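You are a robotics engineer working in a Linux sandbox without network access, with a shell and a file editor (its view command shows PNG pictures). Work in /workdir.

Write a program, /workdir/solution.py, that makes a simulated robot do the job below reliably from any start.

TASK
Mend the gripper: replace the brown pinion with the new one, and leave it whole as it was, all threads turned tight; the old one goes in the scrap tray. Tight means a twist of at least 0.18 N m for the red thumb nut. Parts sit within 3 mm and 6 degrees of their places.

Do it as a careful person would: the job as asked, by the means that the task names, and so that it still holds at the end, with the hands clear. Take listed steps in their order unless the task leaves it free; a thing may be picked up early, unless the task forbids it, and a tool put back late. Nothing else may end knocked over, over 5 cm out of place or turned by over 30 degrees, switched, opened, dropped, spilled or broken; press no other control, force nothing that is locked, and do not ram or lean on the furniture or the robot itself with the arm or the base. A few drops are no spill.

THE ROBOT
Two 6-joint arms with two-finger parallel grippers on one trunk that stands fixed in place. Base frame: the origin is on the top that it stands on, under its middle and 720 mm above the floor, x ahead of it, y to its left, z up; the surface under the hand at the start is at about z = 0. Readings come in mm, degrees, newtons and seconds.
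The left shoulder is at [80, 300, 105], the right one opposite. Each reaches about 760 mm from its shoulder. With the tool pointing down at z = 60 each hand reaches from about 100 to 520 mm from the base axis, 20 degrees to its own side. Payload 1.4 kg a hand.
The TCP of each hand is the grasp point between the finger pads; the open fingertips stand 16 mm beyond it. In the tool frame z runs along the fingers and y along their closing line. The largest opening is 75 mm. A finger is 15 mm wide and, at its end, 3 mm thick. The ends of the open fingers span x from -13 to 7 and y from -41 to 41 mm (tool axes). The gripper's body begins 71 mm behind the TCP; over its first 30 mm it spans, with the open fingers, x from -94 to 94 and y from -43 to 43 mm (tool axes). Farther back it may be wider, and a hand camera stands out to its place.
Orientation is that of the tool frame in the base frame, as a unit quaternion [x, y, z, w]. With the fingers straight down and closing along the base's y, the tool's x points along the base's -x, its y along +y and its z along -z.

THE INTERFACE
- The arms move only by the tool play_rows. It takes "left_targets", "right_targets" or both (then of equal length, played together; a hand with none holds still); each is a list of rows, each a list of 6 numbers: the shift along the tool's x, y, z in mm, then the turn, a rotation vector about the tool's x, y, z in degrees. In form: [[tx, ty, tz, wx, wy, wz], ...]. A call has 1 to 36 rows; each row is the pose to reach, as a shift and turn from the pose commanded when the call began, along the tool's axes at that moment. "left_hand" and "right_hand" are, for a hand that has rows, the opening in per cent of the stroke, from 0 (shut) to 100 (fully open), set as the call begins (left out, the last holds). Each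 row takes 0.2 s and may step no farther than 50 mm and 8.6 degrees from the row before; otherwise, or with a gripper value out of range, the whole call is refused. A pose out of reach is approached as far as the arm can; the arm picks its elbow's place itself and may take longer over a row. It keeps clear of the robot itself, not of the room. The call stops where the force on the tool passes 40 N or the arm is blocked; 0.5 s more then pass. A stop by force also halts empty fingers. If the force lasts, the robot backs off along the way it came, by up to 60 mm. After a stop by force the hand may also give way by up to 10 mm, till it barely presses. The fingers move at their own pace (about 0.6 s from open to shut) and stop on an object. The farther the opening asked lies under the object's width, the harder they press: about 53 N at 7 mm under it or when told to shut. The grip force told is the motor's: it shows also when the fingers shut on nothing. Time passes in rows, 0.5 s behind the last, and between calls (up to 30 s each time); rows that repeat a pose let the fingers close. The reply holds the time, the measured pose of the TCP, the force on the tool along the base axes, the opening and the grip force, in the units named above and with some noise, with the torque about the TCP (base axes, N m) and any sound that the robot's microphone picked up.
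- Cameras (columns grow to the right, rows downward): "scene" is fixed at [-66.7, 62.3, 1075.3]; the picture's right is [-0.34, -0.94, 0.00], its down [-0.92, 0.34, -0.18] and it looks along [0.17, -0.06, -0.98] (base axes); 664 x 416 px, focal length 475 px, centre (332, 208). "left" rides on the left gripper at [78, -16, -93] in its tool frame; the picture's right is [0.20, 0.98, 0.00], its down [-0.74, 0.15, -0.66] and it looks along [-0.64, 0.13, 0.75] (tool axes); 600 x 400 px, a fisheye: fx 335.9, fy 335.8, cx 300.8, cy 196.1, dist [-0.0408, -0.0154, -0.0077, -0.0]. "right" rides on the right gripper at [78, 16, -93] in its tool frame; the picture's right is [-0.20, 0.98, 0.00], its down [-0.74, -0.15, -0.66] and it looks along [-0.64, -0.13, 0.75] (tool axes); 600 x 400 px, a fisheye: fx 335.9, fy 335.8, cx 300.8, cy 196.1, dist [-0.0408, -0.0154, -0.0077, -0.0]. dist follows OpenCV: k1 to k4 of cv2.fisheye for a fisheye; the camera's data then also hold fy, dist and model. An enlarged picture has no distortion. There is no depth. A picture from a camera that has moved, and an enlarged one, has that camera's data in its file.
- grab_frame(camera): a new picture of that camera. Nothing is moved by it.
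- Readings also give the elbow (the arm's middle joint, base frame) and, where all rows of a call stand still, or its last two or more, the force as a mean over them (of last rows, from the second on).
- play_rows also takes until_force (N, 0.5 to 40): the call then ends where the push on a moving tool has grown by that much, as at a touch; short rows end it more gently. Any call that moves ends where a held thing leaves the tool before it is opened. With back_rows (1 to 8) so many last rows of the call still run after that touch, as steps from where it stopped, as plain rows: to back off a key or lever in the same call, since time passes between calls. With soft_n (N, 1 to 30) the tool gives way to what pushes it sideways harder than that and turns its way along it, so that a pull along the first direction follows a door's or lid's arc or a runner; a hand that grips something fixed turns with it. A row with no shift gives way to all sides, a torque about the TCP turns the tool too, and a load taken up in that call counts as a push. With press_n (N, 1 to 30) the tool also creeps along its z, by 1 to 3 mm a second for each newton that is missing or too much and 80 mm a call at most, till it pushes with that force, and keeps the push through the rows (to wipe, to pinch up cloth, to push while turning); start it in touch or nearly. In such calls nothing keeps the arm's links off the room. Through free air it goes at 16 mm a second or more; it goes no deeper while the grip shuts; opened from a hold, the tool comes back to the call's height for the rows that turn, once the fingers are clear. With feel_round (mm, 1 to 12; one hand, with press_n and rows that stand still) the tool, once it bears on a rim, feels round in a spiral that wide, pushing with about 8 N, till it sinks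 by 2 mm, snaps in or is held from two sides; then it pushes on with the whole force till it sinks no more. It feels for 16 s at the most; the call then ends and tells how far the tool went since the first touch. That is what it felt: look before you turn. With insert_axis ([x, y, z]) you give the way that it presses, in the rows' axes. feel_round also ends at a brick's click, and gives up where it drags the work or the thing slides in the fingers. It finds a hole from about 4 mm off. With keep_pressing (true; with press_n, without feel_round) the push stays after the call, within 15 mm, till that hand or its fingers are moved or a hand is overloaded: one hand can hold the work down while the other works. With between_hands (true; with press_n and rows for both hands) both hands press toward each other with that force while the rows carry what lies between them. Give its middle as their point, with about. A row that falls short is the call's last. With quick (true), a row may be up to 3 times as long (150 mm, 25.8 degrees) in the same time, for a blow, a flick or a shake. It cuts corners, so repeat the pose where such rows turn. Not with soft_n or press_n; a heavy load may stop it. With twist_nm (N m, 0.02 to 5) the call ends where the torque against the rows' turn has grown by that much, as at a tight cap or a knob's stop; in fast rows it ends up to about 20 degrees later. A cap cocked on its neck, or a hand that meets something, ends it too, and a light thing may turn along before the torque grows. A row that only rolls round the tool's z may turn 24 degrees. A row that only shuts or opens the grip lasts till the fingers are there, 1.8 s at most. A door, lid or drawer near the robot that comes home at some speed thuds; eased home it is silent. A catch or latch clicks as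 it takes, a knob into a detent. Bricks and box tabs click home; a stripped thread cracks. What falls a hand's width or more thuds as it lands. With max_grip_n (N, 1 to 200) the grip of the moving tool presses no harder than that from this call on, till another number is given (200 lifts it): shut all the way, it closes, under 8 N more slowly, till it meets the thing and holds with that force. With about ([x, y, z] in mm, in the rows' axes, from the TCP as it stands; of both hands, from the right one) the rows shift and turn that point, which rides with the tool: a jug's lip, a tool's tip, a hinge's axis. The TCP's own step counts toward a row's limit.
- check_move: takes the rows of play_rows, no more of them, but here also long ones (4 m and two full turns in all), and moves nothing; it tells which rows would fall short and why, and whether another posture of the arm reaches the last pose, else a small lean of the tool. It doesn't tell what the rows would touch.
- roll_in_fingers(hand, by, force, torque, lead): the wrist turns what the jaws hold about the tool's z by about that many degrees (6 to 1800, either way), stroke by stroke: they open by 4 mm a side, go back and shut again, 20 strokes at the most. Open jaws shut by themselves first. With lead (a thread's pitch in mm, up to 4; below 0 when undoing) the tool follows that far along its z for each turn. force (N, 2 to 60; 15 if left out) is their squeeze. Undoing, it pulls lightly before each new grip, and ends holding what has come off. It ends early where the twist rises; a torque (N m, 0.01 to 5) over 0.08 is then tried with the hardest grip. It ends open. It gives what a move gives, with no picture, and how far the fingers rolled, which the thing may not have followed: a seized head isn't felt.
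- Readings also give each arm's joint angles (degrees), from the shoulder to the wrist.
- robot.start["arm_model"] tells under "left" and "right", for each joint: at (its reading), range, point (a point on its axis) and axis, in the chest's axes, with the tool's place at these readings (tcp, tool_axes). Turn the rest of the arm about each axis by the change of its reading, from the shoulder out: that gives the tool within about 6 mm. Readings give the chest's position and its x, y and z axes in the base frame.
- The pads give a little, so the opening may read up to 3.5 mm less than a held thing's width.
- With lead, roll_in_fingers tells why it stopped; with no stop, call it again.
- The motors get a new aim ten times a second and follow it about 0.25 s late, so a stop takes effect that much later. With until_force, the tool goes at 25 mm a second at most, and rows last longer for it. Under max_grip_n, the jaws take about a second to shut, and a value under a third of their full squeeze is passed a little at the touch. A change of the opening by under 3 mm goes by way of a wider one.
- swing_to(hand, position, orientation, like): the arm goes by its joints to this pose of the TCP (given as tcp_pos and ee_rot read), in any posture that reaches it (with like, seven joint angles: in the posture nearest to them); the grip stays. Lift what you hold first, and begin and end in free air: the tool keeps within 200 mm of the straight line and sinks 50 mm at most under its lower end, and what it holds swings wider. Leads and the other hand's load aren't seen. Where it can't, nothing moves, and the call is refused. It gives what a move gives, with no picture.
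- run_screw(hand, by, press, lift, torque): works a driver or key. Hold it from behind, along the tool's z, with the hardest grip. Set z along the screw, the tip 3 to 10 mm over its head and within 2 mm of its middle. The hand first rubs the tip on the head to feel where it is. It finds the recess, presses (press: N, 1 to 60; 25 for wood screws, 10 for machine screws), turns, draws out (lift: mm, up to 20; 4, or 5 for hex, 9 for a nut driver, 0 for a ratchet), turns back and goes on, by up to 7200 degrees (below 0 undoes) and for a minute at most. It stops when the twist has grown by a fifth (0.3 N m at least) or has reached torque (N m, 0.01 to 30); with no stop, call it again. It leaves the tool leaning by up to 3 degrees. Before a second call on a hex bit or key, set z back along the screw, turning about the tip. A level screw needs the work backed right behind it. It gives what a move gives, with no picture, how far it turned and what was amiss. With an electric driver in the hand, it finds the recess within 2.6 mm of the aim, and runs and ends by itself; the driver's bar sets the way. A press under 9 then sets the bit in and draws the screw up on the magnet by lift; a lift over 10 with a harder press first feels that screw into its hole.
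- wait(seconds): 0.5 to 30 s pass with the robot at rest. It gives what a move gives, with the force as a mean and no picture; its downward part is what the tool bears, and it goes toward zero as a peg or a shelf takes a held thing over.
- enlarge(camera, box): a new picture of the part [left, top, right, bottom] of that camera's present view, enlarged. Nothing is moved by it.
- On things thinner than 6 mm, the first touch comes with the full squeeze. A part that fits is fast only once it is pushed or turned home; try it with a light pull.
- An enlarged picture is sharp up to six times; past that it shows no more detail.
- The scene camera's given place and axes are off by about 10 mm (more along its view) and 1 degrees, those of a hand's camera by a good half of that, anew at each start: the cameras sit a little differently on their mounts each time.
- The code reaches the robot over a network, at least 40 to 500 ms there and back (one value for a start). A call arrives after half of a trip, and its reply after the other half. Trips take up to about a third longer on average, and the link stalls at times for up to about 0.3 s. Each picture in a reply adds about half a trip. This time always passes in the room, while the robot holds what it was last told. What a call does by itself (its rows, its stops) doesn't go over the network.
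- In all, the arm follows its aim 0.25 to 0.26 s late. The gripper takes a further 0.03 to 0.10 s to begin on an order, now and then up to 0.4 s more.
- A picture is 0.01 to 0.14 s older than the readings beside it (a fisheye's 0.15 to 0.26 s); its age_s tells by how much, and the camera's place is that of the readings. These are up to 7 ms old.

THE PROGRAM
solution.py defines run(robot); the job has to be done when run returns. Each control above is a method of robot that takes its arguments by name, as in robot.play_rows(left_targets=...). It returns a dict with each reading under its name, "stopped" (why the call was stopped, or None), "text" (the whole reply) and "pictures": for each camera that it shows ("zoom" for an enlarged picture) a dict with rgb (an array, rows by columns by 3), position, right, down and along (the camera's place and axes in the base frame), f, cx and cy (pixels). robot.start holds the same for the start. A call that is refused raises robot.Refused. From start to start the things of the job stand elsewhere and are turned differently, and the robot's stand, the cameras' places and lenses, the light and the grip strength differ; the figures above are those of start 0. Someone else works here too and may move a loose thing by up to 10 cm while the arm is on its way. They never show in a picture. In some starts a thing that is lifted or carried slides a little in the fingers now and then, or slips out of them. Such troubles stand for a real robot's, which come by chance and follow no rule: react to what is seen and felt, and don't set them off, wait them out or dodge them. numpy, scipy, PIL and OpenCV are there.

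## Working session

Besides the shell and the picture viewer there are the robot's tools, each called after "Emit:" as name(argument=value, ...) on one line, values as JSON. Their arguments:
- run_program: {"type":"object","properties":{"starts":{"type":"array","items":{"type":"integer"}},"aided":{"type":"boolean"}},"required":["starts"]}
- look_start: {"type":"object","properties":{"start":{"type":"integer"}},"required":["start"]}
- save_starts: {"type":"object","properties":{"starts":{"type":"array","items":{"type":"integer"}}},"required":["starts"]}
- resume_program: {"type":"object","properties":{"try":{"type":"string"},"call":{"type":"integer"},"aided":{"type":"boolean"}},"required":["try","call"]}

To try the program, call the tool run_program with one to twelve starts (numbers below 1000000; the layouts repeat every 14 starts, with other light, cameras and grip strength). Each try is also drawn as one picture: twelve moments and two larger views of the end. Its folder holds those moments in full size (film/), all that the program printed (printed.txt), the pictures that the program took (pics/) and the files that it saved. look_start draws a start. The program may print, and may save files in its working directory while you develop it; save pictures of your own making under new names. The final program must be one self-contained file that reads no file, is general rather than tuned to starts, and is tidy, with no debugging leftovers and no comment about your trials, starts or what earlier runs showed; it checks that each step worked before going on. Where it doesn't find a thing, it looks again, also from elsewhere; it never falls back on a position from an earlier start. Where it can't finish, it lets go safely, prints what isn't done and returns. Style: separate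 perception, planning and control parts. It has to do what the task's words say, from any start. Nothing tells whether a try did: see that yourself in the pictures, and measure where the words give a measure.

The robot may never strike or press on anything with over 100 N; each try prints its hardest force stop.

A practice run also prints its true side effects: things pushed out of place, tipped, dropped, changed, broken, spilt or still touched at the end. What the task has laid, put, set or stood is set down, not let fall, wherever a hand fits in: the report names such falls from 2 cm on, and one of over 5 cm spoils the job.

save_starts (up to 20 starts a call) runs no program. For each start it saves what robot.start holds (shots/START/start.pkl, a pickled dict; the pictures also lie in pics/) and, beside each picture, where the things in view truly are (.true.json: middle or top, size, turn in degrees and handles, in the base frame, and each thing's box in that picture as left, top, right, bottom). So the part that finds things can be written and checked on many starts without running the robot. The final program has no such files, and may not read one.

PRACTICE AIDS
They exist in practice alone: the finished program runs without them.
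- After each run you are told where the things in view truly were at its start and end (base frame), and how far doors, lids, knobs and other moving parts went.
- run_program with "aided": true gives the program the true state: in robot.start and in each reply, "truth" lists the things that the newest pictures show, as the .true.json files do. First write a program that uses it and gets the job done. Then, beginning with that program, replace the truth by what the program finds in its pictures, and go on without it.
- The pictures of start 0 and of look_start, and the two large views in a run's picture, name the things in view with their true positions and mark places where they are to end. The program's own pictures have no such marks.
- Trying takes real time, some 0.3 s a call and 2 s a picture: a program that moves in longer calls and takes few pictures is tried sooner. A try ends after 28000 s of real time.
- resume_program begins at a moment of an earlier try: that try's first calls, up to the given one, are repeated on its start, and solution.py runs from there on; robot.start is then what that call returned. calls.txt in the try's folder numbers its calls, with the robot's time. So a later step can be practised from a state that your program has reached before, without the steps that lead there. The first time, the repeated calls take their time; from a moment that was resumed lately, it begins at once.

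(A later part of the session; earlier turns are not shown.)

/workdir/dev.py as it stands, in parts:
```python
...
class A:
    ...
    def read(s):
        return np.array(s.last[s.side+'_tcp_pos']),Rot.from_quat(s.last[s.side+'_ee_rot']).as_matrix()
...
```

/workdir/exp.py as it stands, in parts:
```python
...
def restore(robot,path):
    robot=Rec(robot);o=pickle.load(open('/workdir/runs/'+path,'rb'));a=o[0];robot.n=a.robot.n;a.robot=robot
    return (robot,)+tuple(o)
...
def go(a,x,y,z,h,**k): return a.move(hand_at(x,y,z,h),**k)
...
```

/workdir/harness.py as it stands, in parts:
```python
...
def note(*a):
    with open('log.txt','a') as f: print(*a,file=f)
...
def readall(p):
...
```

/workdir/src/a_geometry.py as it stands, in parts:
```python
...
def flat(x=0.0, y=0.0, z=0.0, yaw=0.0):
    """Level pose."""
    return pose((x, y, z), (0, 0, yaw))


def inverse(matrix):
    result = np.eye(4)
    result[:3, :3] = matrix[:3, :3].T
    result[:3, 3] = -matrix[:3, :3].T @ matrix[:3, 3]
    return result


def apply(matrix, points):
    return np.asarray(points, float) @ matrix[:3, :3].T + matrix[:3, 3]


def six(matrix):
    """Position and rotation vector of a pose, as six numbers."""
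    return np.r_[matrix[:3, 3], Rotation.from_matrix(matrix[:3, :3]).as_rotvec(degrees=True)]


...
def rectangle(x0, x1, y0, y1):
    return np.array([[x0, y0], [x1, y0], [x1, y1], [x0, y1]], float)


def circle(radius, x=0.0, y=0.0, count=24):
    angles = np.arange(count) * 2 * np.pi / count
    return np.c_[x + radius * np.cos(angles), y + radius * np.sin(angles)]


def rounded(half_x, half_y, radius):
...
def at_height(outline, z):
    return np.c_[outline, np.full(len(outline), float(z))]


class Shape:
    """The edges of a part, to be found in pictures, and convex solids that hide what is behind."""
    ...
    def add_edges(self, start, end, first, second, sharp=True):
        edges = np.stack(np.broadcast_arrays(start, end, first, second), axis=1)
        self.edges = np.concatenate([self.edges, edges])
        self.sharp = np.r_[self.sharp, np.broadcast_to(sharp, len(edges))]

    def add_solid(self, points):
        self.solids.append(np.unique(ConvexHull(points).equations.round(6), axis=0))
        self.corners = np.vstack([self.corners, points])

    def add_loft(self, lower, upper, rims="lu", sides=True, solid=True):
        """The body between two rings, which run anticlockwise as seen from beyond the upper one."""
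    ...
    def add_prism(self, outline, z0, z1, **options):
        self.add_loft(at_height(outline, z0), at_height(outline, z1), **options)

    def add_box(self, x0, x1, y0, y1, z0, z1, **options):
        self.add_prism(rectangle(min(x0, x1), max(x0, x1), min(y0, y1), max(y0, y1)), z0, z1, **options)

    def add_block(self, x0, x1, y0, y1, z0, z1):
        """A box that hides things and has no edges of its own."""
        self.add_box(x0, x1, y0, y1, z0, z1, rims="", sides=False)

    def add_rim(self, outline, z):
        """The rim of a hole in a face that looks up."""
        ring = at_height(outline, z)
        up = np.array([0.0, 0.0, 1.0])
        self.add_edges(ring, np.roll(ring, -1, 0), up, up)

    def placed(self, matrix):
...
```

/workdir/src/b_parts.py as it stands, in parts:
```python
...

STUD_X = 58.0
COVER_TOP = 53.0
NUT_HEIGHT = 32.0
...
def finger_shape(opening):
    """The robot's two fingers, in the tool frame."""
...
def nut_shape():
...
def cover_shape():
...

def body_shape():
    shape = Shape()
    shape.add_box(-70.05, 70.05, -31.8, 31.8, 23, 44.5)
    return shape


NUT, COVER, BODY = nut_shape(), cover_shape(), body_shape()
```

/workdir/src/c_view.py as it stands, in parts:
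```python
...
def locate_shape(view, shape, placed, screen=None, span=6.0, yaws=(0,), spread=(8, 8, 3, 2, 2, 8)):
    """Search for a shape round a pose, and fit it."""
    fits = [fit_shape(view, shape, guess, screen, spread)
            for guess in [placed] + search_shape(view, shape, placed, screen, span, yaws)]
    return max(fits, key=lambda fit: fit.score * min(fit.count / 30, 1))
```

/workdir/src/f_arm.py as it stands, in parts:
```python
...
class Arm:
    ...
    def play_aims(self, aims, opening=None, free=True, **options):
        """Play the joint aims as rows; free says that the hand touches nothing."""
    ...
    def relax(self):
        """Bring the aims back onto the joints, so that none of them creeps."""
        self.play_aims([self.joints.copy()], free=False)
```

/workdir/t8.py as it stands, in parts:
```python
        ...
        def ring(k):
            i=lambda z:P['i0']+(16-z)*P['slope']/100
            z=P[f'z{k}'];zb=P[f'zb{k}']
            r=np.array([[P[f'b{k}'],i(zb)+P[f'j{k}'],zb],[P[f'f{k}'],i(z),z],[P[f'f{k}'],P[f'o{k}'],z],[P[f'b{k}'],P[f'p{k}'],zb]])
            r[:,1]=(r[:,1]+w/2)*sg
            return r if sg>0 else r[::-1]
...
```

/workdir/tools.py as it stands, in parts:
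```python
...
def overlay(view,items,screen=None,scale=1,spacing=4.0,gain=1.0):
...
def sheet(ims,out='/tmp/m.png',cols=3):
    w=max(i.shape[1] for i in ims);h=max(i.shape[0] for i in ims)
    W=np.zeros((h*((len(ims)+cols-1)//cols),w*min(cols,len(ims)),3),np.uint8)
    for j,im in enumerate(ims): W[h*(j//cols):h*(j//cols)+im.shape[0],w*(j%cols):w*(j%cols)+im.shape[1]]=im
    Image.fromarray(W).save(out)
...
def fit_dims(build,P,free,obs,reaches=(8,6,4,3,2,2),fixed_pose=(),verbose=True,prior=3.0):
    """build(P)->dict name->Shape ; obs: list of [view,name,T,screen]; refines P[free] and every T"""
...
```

View /tmp/m.png

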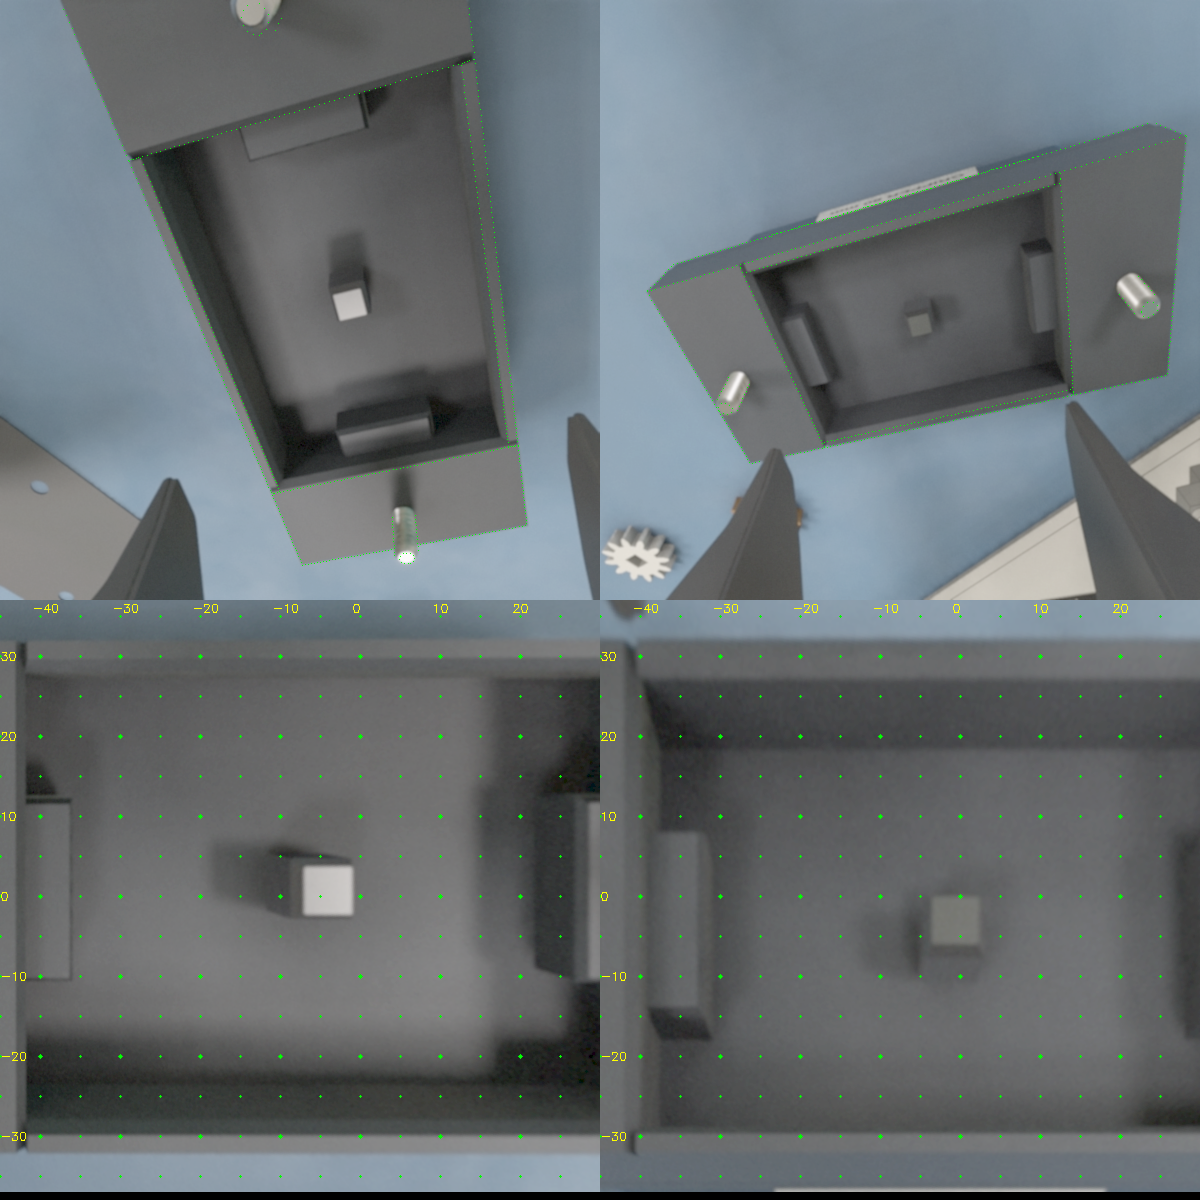

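```bash
cd /workdir && cat > t15.py <<'E'
from harness import *
from tools import *
from b_parts import *
A=readall('runs/016_start4/views.pkl')+readall('runs/015_start4/views.pkl')
scr=lambda v:finger_shape(v['w']).placed(inverse(v['mount']))
def body(P):
    s=Shape()
    s.add_box(-P['xo'],P['xo'],-P['y'],P['y'],P['zb'],P['top'],solid=False);s.add_block(-70,70,-31.5,31.5,23.5,28)
    s.add_rim(rectangle(-P['xi'],P['xi'],-P['yi'],P['yi']),P['top']);s.add_rim(rectangle(-P['xw'],P['xw'],-P['yw'],P['yw']),P['zc'])
    for sx in(1,-1):
        s.add_solid(np.array([[sx*x,y,z] for x,z in((P['xw'],28),(P['xw'],P['zc']),(P['xi'],P['top']),(P['xo'],P['top']),(P['xo'],28)) for y in(-P['y'],P['y'])]))
        s.add_solid(np.array([[x,sx*y,z] for y,z in((P['yw'],28),(P['yw'],P['zc']),(P['yi'],P['top']),(P['y'],P['top']),(P['y'],28)) for x in(-45,45)]))
        s.add_prism(circle(P['r'],sx*58,0,16),P['top'],P['sz'],rims='',sides=True)
        s.add_prism(circle(P['rt'],sx*58,0,16),P['sz'],P['st'],rims='u',sides=False)
    s.add_prism(rounded(P['bx'],P['by'],4),P['bz'],P['zb'],rims='l')
    return s
def shaft(P):
    s=Shape();r=lambda q,z:at_height(rectangle(-q,q,-q,q),z)
    s.add_loft(r(P['q0'],28),r(P['q0'],P['qk']),rims='l');s.add_loft(r(P['q0'],P['qk']),r(P['q1'],P['qz']),rims='lu')
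    for sx in(1,-1): s.add_box(sx*P['kx'],sx*40,-P['ky'],P['ky'],28,P['kz'],rims='u')
    return s
def pin(P):
    s=Shape();ring=[]
    for k in range(12):
        pts=np.array([[P['r0'],-P['w0']],[P['r1'],-P['w1']],[P['r2'],-P['w2']],[P['r2'],P['w2']],[P['r1'],P['w1']],[P['r0'],P['w0']]])
        ring.append(apply(flat(yaw=30*k),at_height(pts,0))[:,:2]);s.add_prism(ring[-1],0,P['h'],rims='',sides=False)
    s.add_prism(np.vstack(ring),0,P['h'],solid=False);s.add_prism(circle(11.8,count=12),0,P['h'],rims='',sides=False)
    s.add_rim(rectangle(-P['q'],P['q'],-P['q'],P['q']),P['h'])
    return s
def jaw(P):
    s=Shape()
    s.add_box(P['x0'],P['x1'],P['y0'],P['y1'],P['zf'],P['zt'])
    s.add_box(P['x0'],P['x1'],18,P['y1'],0,P['zf'],rims='l')
    r=lambda x0,z:at_height(rectangle(x0,P['ui'],P['ya'],P['yb']),z)
    s.add_loft(r(P['x0'],P['zu']),r(P['x0'],P['zk']),rims='l');s.add_loft(r(P['x0'],P['zk']),r(P['xt'],P['zz']),rims='u')
    s.add_block(P['x0'],P['ui'],8,14,P['zf'],P['zt'])
    pad=np.array([[P['ui']+P['pt'],y,z] for y,z in rectangle(P['pa'],P['pb'],P['p0'],P['p1'])]);s.add_edges(pad,np.roll(pad,-1,0),np.array([1.,0,0]),np.array([1.,0,0]))
    return s
def build(P):
    b,p,j=body(P),pin(P),jaw(P)
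    pi=p.placed(flat(0,0,28,P['phi']))
    return {'bare':b+shaft(P),'pinion_in':b+p.placed(flat(0,0,28,0)),'open':b+pi+j.placed(flat(0,0,28))+j.placed(flat(0,0,28,180)),'jaw':j,'new':p}
P=dict(xi=42,xo=70,y=32,yi=29.8,top=44.9,r=3.1,rt=2,sz=60,st=61,zb=23,bx=48,by=27.5,bz=2,xw=40,yw=28.5,zc=41,q0=4,qk=35,q1=3.3,qz=37.5,kx=33,ky=12,kz=37,
 r0=11.8,w0=1.87,r1=15.2,w1=1.7,r2=17.5,w2=.6,h=10,q=4.2,phi=-1,x0=-39.6,x1=15.7,y0=13.2,y1=28.3,zf=10.3,zt=16.3,ui=-30,ya=-6,yb=9,zu=10.3,zk=25.4,xt=-34.9,zz=48,pt=.3,pa=-5,pb=8,p0=30,p1=46)
S=build(P);obs=[]
for v in A:
    k=v['kind']
    if k in S:
        T=v['T']@(flat(0,0,0,131)@flat(34,0,0) if k=='jaw' else flat(yaw=-10) if k=='new' else np.eye(4))
        f=locate_shape(v['view'],S[k],T,scr(v),yaws=(-3,0,3),span=9,spread=(8,8,1,.7,.7,8))
        print(k,'%.2f'%f.score,six(inverse(T)@f.placed));obs.append([v['view'],k,f.placed,scr(v)])
free=[k for k in P if k not in('xo','sz','bx','bz')]
P=fit_dims(build,P,free,obs,prior=1.5,reaches=(7,5,4,3,2,2))
pickle.dump((P,obs),open('/tmp/obs_all.pkl','wb'))
S=build(P)
sheet([overlay(obs[i][0],[(S[obs[i][1]],obs[i][2])],obs[i][3],gain=1.6)[100:500,100:500] for i in(0,1,8,9,12,17)],cols=3)
E
python3 t15.py
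```

```text
jaw 0.73 [-0.87 -0.04  0.13 -0.52  0.23 -0.53]
jaw 0.68 [-0.33 -0.32  0.29 -0.7   0.25 -0.68]
jaw 0.75 [ 0.03 -0.29 -0.02 -0.44  0.38 -0.69]
jaw 0.80 [ 0.26  0.11  0.24 -0.51  0.32 -0.62]
jaw 0.88 [-0.02  1.01  0.29 -0.69  0.29 -0.55]
pinion_in 0.66 [-1.21 -0.39  0.47  0.39  0.11 -0.19]
pinion_in 0.66 [-1.46 -1.05  0.5   0.35  0.09 -0.09]
pinion_in 0.66 [-0.16 -1.88  0.57  0.3  -0.01 -0.14]
bare 0.65 [-0.75 -0.15  0.36  0.33  0.12 -0.16]
bare 0.66 [-0.99 -1.04  0.41  0.17  0.02 -0.17]
bare 0.62 [-1.13 -1.07  0.43  0.32  0.01 -0.13]
bare 0.62 [-0.07 -1.68  0.53  0.36 -0.   -0.16]
new 0.77 [-2.64 -0.86 -0.71 -0.12 -0.12  4.67]
new 0.76 [-2.61 -0.37 -0.45  0.15  0.06  4.8 ]
new 0.80 [-3.    0.17 -0.83  0.   -0.09  4.8 ]
open 0.68 [-0.63  0.97  0.21  0.63 -0.   -0.07]
open 0.66 [-1.17  0.12  0.15  0.19  0.12 -0.08]
open 0.64 [-0.91 -0.22  0.12  0.25 -0.48 -0.21]
open 0.63 [-0.36 -1.31  0.31  0.27 -0.2  -0.12]
open 0.66 [ 0.15 -0.92  0.35  0.39 -0.06 -0.14]
open 0.70 [ 0.06 -0.96  0.58  0.35 -0.05 -0.16]
open 0.66 [-0.88 -0.16 -0.07  0.19 -0.28 -0.14]
open 0.69 [-0.41  0.65 -0.22  0.55 -0.68 -0.05]
xi=41.94±0.02 y=31.99±0.02 yi=29.70±0.02 top=44.61±0.09 r=3.11±0.04 rt=1.97±0.04 st=60.79±0.13 zb=22.82±0.20 by=27.42±0.07 xw=40.32±0.02 yw=28.30±0.02 zc=42.59±0.09 q0=3.97±0.08 qk=35.35±0.33 q1=3.10±0.05 qz=37.66±0.19 kx=33.30±0.04 ky=12.10±0.08 kz=35.71±0.14 r0=11.78±0.03 w0=1.89±0.02 r1=15.03±0.10 w1=1.71±0.03 r2=17.42±0.04 w2=0.65±0.03 h=9.50±0.07 q=4.23±0.02 phi=-1.33±0.09 x0=-39.27±0.06 x1=15.84±0.04 y0=13.17±0.02 y1=28.19±0.02 zf=9.32±0.19 zt=15.88±0.10 ui=-29.75±0.04 ya=-6.06±0.04 yb=9.12±0.04 zu=9.75±0.17 zk=24.81±0.67 xt=-34.72±0.06 zz=47.33±0.12 pt=-0.12±0.08 pa=-4.94±0.07 pb=8.14±0.09 p0=27.38±0.20 p1=47.07±0.18 | score 0.74 rms 0.28
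```

View /tmp/m.png

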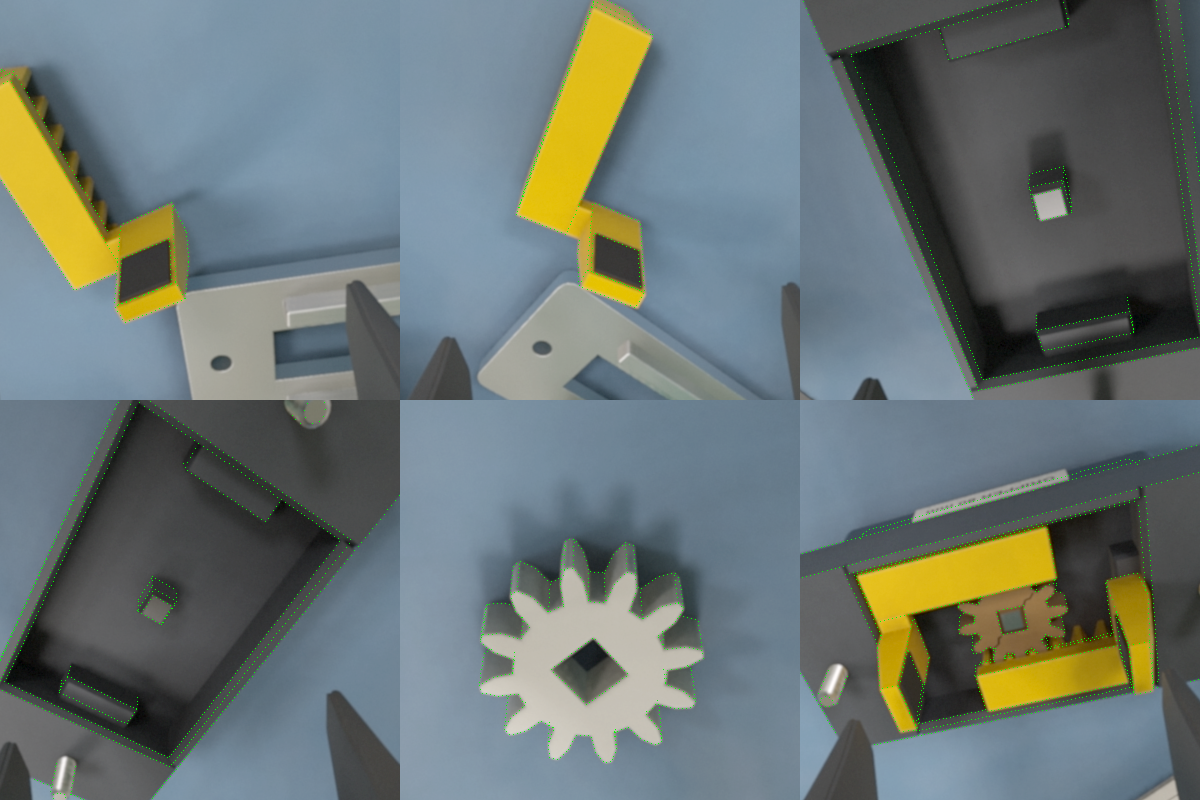

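```bash
cd /workdir
python3 - <<'E'
s=open('src/b_parts.py').read()
a=s.index('def body_shape');
s=s[:a]+'''def body_shape():
    shape = Shape()
    shape.add_box(-70, 70, -32, 32, 22.9, RIM, solid=False)
    shape.add_block(-70, 70, -31.5, 31.5, 23.4, FLOOR)
    shape.add_prism(rounded(48, 27.4, 4), 2, 22.9, rims="l")
    shape.add_rim(rectangle(-41.95, 41.95, -29.7, 29.7), RIM)
    shape.add_rim(rectangle(-40.3, 40.3, -28.3, 28.3), 42.7)
    for side in (1, -1):
        end_wall = ((40.3, FLOOR), (40.3, 42.7), (41.95, RIM), (70, RIM), (70, FLOOR))
        side_wall = ((28.3, FLOOR), (28.3, 42.7), (29.7, RIM), (32, RIM), (32, FLOOR))
        shape.add_solid(np.array([(side * x, y, z) for x, z in end_wall for y in (-32, 32)]))
        shape.add_solid(np.array([(x, side * y, z) for y, z in side_wall for x in (-45, 45)]))
        shape.add_box(side * 33.3, side * 40.2, -12.1, 12.1, FLOOR, 35.8, rims="u")
        shape.add_prism(circle(3.1, side * STUD_X, count=16), RIM, STUD_TOP - 1, rims="")
        shape.add_prism(circle(2.0, side * STUD_X, count=16), STUD_TOP - 1, STUD_TOP, rims="u", sides=False)
    foot, shoulder, tip = (at_height(rectangle(-half, half, -half, half), z)
                           for half, z in ((4, FLOOR), (4, 35.4), (3.1, SHAFT_TOP)))
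    shape.add_loft(foot, shoulder, rims="l")
    shape.add_loft(shoulder, tip)
    return shape


def pinion_shape():
    shape = Shape()
    tooth = np.array([(11.8, -1.89), (15, -1.71), (17.43, -0.65), (17.43, 0.65), (15, 1.71), (11.8, 1.89)])
    teeth = [apply(flat(yaw=30 * i), at_height(tooth, 0))[:, :2] for i in range(12)]
    for outline in teeth + [circle(11.8, count=12)]:
        shape.add_prism(outline, 0, PINION_HEIGHT, rims="", sides=False)
    shape.add_prism(np.vstack(teeth), 0, PINION_HEIGHT, solid=False)
    shape.add_rim(rectangle(-4.23, 4.23, -4.23, 4.23), PINION_HEIGHT)
    return shape


def jaw_shape():
    """A jaw, with the pinion's axis as its origin when it stands fully open."""
    shape = Shape()
    shape.add_box(-39.5, 15.6, 13.17, 28.2, 9.6, 16.0)
    shape.add_box(-39.5, 15.6, 18, 28.2, 0, 9.6, rims="l")
    shape.add_block(-39.5, -30, 8, 14, 9.8, 16.0)
    foot, knee, top = (at_height(rectangle(x, -30, -6.06, 9.12), z)
                       for x, z in ((-39.5, 9.8), (-39.5, 25), (-34.95, JAW_HEIGHT)))
    shape.add_loft(foot, knee, rims="l")
    shape.add_loft(knee, top, rims="u")
    pad = np.array([(-30, y, z) for y, z in rectangle(-4.94, 8.14, 27.4, 47)])
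    shape.add_edges(pad, np.roll(pad, -1, 0), (1.0, 0, 0), (1.0, 0, 0))
    return shape


NUT, COVER, BODY, PINION, JAW = nut_shape(), cover_shape(), body_shape(), pinion_shape(), jaw_shape()
'''
s=s.replace('''STUD_X = 58.0
''','''FLOOR = 28.0
SHAFT_TOP = 37.7
RIM = 44.7
STUD_X = 58.0
STUD_TOP = 60.9
PINION_HEIGHT = 9.6
JAW_HEIGHT = 47.5
''')
open('src/b_parts.py','w').write(s)
E
cat > solution.py <<'E'
import sys; sys.path.insert(0,'/workdir')
from exp import *
def run(robot):
    robot,a,B=restore(robot,'016_start4/st418.pkl')
    go(a,235,-540,110,-50);go(a,B[0,3],B[1,3],110,-20);go(a,B[0,3],B[1,3],85,-20);a.relax()
    j0=a.joints.copy();out=[]
    seq=np.r_[np.arange(1,13),np.arange(11,-13,-1),np.arange(-11,9)]*.1
    for d in seq:
        a.play_aims([j0+d],free=False);out.append(np.r_[d,a.joints-j0])
    for k in range(4):
        a.play_aims([j0+d]*10,free=False);out.append(np.r_[d,a.joints-j0])
    for d in [-1.5,1.5,-.9,.9,-.7,.7,-.6,.6]*2:
        a.play_aims([j0+d]*2,free=False);out.append(np.r_[d,a.joints-j0])
    note(np.array(out))
E
```

```text
(no output)
```

Emit:
resume_program(try="016_start4", call=418, aided=true)

```text
start 4: the program ran to its end; ended at 1158 s after 80 calls; force stops 0; side effects: none; picture: runs/017_start4/film.png
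truly, at the start (base frame, mm): gripper body middle [217.0, -350.0, 31.0], turned -118.0 degrees; new pinion middle [235.0, -560.0, 5.0], turned -5.0 degrees; yellow jaw middle [233.0, -345.0, 52.0], turned -118.0 degrees; yellow jaw middle [202.0, -356.0, 52.0], turned 62.0 degrees; slotted cover middle [217.0, -350.0, 53.0], turned -118.0 degrees; red thumb nut middle [245.0, -299.0, 69.0], turned -118.0 degrees; red thumb nut middle [190.0, -401.0, 69.0], turned -118.0 degrees; brown pinion middle [217.0, -350.0, 33.0], turned -118.0 degrees; leaflet middle [451.0, -411.0, 133.0], turned -80.0 degrees; scrap tray middle [115.0, 76.0, 14.0], turned -83.0 degrees
truly, at the end (base frame, mm): gripper body middle [216.0, -352.0, 31.0], turned -115.0 degrees; new pinion middle [235.0, -560.0, 5.0], turned -5.0 degrees; yellow jaw middle [134.0, -573.0, 24.0], turned 107.0 degrees; yellow jaw middle [195.0, -163.0, 24.0], turned 131.0 degrees; slotted cover middle [304.0, -192.0, 8.0], turned -155.0 degrees; red thumb nut middle [70.0, -525.0, 16.0], turned -16.0 degrees; red thumb nut middle [122.0, -508.0, 16.0], turned 39.0 degrees; brown pinion middle [260.0, -483.0, 5.0], turned -130.0 degrees; leaflet middle [456.0, -422.0, 133.0], turned -80.0 degrees; scrap tray middle [115.0, 76.0, 14.0], turned -83.0 degrees
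```

```bash
cd /workdir && cat runs/017_start4/log.txt | cut -c1-100
```

```text
[[ 0.1   0.05 -0.04  0.03 -0.04  0.02  0.01]
 [ 0.2   0.1   0.06 -0.    0.06  0.01 -0.  ]
 [ 0.3   0.16  0.05  0.03  0.02  0.02  0.01]
 [ 0.4   0.38  0.08  0.13  0.14  0.31  0.18]
 [ 0.5   0.43  0.23  0.15  0.17  0.3   0.16]
 [ 0.6   0.6   0.42  0.26  0.2   0.48  0.29]
 [ 0.7   0.59  0.43  0.42  0.2   0.43  0.29]
 [ 0.8   1.01  0.55  0.41  0.28  0.6   0.49]
 [ 0.9   0.9   0.54  0.63  0.3   0.61  0.7 ]
 [ 1.    1.11  0.65  0.67  0.45  0.72  0.7 ]
 [ 1.1   0.98  0.76  0.85  0.57  0.72  0.9 ]
 [ 1.2   1.07  0.9   0.97  0.75  0.71  0.89]
 [ 1.1   1.08  0.97  0.98  0.7   0.76  0.86]
 [ 1.    1.1   0.97  0.97  0.68  0.74  0.87]
 [ 0.9   0.93  0.96  0.94  0.6   0.65  0.79]
 [ 0.8   1.03  0.97  0.91  0.75  0.68  0.89]
 [ 0.7   1.03  0.96  0.92  0.65  0.71  0.89]
 [ 0.6   0.81  0.93  0.91  0.65  0.6   0.72]
 [ 0.5   0.85  0.85  0.9   0.59  0.69  0.7 ]
 [ 0.4   0.84  0.88  0.86  0.59  0.7   0.7 ]
 [ 0.3   0.39  0.7   0.89  0.52  0.51  0.41]
 [ 0.2   0.29  0.34  0.89  0.42  0.54  0.37]
 [ 0.1   0.29  0.35  0.84  0.34  0.54  0.37]
 [ 0.    0.3   0.34  0.62  0.29  0.45  0.37]
 [-0.1  -0.01  0.38  0.56  0.18  0.35  0.17]
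 [-0.2  -0.02  0.13  0.44 -0.03  0.21 -0.11]
 [-0.3   0.01  0.15  0.36 -0.01  0.19 -0.1 ]
 [-0.4  -0.02 -0.04  0.35 -0.2   0.13 -0.12]
 [-0.5  -0.13 -0.04  0.19 -0.2   0.02 -0.22]
 [-0.6  -0.19 -0.27  0.18 -0.39  0.   -0.2 ]
 [-0.7  -0.51 -0.24 -0.17 -0.5  -0.17 -0.41]
 [-0.8  -0.59 -0.34 -0.2  -0.5  -0.29 -0.7 ]
 [-0.9  -0.69 -0.54 -0.14 -0.83 -0.39 -0.7 ]
 [-1.   -0.69 -0.54 -0.15 -0.83 -0.39 -0.7 ]
 [-1.1  -0.7  -0.66 -0.33 -0.76 -0.4  -0.71]
 [-1.2  -0.98 -1.11 -0.3  -0.9  -0.82 -0.89]
 [-1.1  -0.83 -1.13 -0.3  -0.93 -0.77 -0.89]
 [-1.   -0.97 -1.14 -0.3  -0.91 -0.8  -0.89]
 [-0.9  -0.95 -1.13 -0.32 -0.93 -0.8  -0.81]
 [-0.8  -0.82 -1.11 -0.31 -0.9  -0.79 -0.82]
 [-0.7  -0.88 -1.13 -0.31 -0.93 -0.79 -0.79]
 [-0.6  -0.9  -0.93 -0.34 -0.86 -0.7  -0.7 ]
 [-0.5  -0.62 -0.75 -0.38 -0.83 -0.56 -0.62]
 [-0.4  -0.53 -0.76 -0.35 -0.82 -0.55 -0.52]
 [-0.3  -0.42 -0.78 -0.37 -0.75 -0.55 -0.52]
 [-0.2  -0.27 -0.51 -0.33 -0.61 -0.4  -0.39]
 [-0.1  -0.21 -0.5  -0.25 -0.67 -0.38 -0.38]
 [ 0.   -0.11 -0.34 -0.26 -0.49 -0.38 -0.33]
 [ 0.1   0.08 -0.25 -0.23 -0.42 -0.27 -0.3 ]
 [ 0.2   0.08 -0.25 -0.07 -0.31 -0.2  -0.3 ]
 [ 0.3   0.18 -0.24 -0.06 -0.22 -0.17 -0.24]
 [ 0.4   0.29  0.03  0.26 -0.21  0.2   0.02]
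 [ 0.5   0.36  0.05  0.26 -0.02  0.27  0.06]
 [ 0.6   0.55  0.18  0.28 -0.01  0.43  0.09]
 [ 0.7   0.6   0.25  0.54  0.16  0.52  0.51]
 [ 0.8   0.76  0.37  0.57  0.41  0.6   0.58]
 [ 0.8   0.77  0.37  0.57  0.42  0.59  0.59]
 [ 0.8   0.78  0.4   0.56  0.46  0.63  0.59]
 [ 0.8   0.79  0.39  0.57  0.47  0.62  0.6 ]
 [ 0.8   0.79  0.46  0.57  0.48  0.62  0.6 ]
 [-1.5  -1.14 -1.16 -0.66 -1.38 -1.06 -1.13]
 [ 1.5   1.56  1.24  1.03  1.06  1.2   1.52]
 [-0.9  -0.38 -0.44 -0.38 -0.41 -0.49 -0.4 ]
 [ 0.9   1.21  0.5   0.33  0.44  0.79  1.11]
 [-0.7  -0.29 -0.26 -0.19 -0.34 -0.39 -0.3 ]
 [ 0.7   0.48  0.47  0.27  0.19  0.4   0.49]
 [-0.6  -0.32 -0.03  0.04 -0.25 -0.38 -0.21]
 [ 0.6   0.5   0.23  0.17  0.17  0.33  0.4 ]
 [-1.5  -1.02 -1.26 -0.85 -1.09 -0.87 -1.02]
 [ 1.5   1.46  1.08  1.17  1.05  1.27  1.26]
 [-0.9  -0.5  -0.44 -0.36 -0.61 -0.48 -0.72]
 [ 0.9   0.58  0.57  0.38  0.35  0.56  0.39]
 [-0.7  -0.31 -0.15 -0.22 -0.32 -0.26 -0.41]
 [ 0.7   0.49  0.49  0.08  0.26  0.43  0.29]
 [-0.6   0.03 -0.06  0.04 -0.29  0.03 -0.24]
 [ 0.6   0.34  0.16  0.08  0.33  0.24 -0.04]]
```

```bash
cd /workdir && ls && wc -l src/*.py harness.py exp.py
```

```text
__pycache__
dev.py
exp.py
harness.py
mont.py
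pics
runs
shots
solution.py
src
start0
t1.py
t10.py
t11.py
t12.py
t13.py
t14.py
t15.py
t2.py
t3.py
t4.py
t5.py
t6.py
t7.py
t8.py
t9.py
tools.py
  184 src/a_geometry.py
  102 src/b_parts.py
  182 src/c_view.py
  158 src/d_kinematics.py
  205 src/f_arm.py
   38 harness.py
   75 exp.py
  944 total
```

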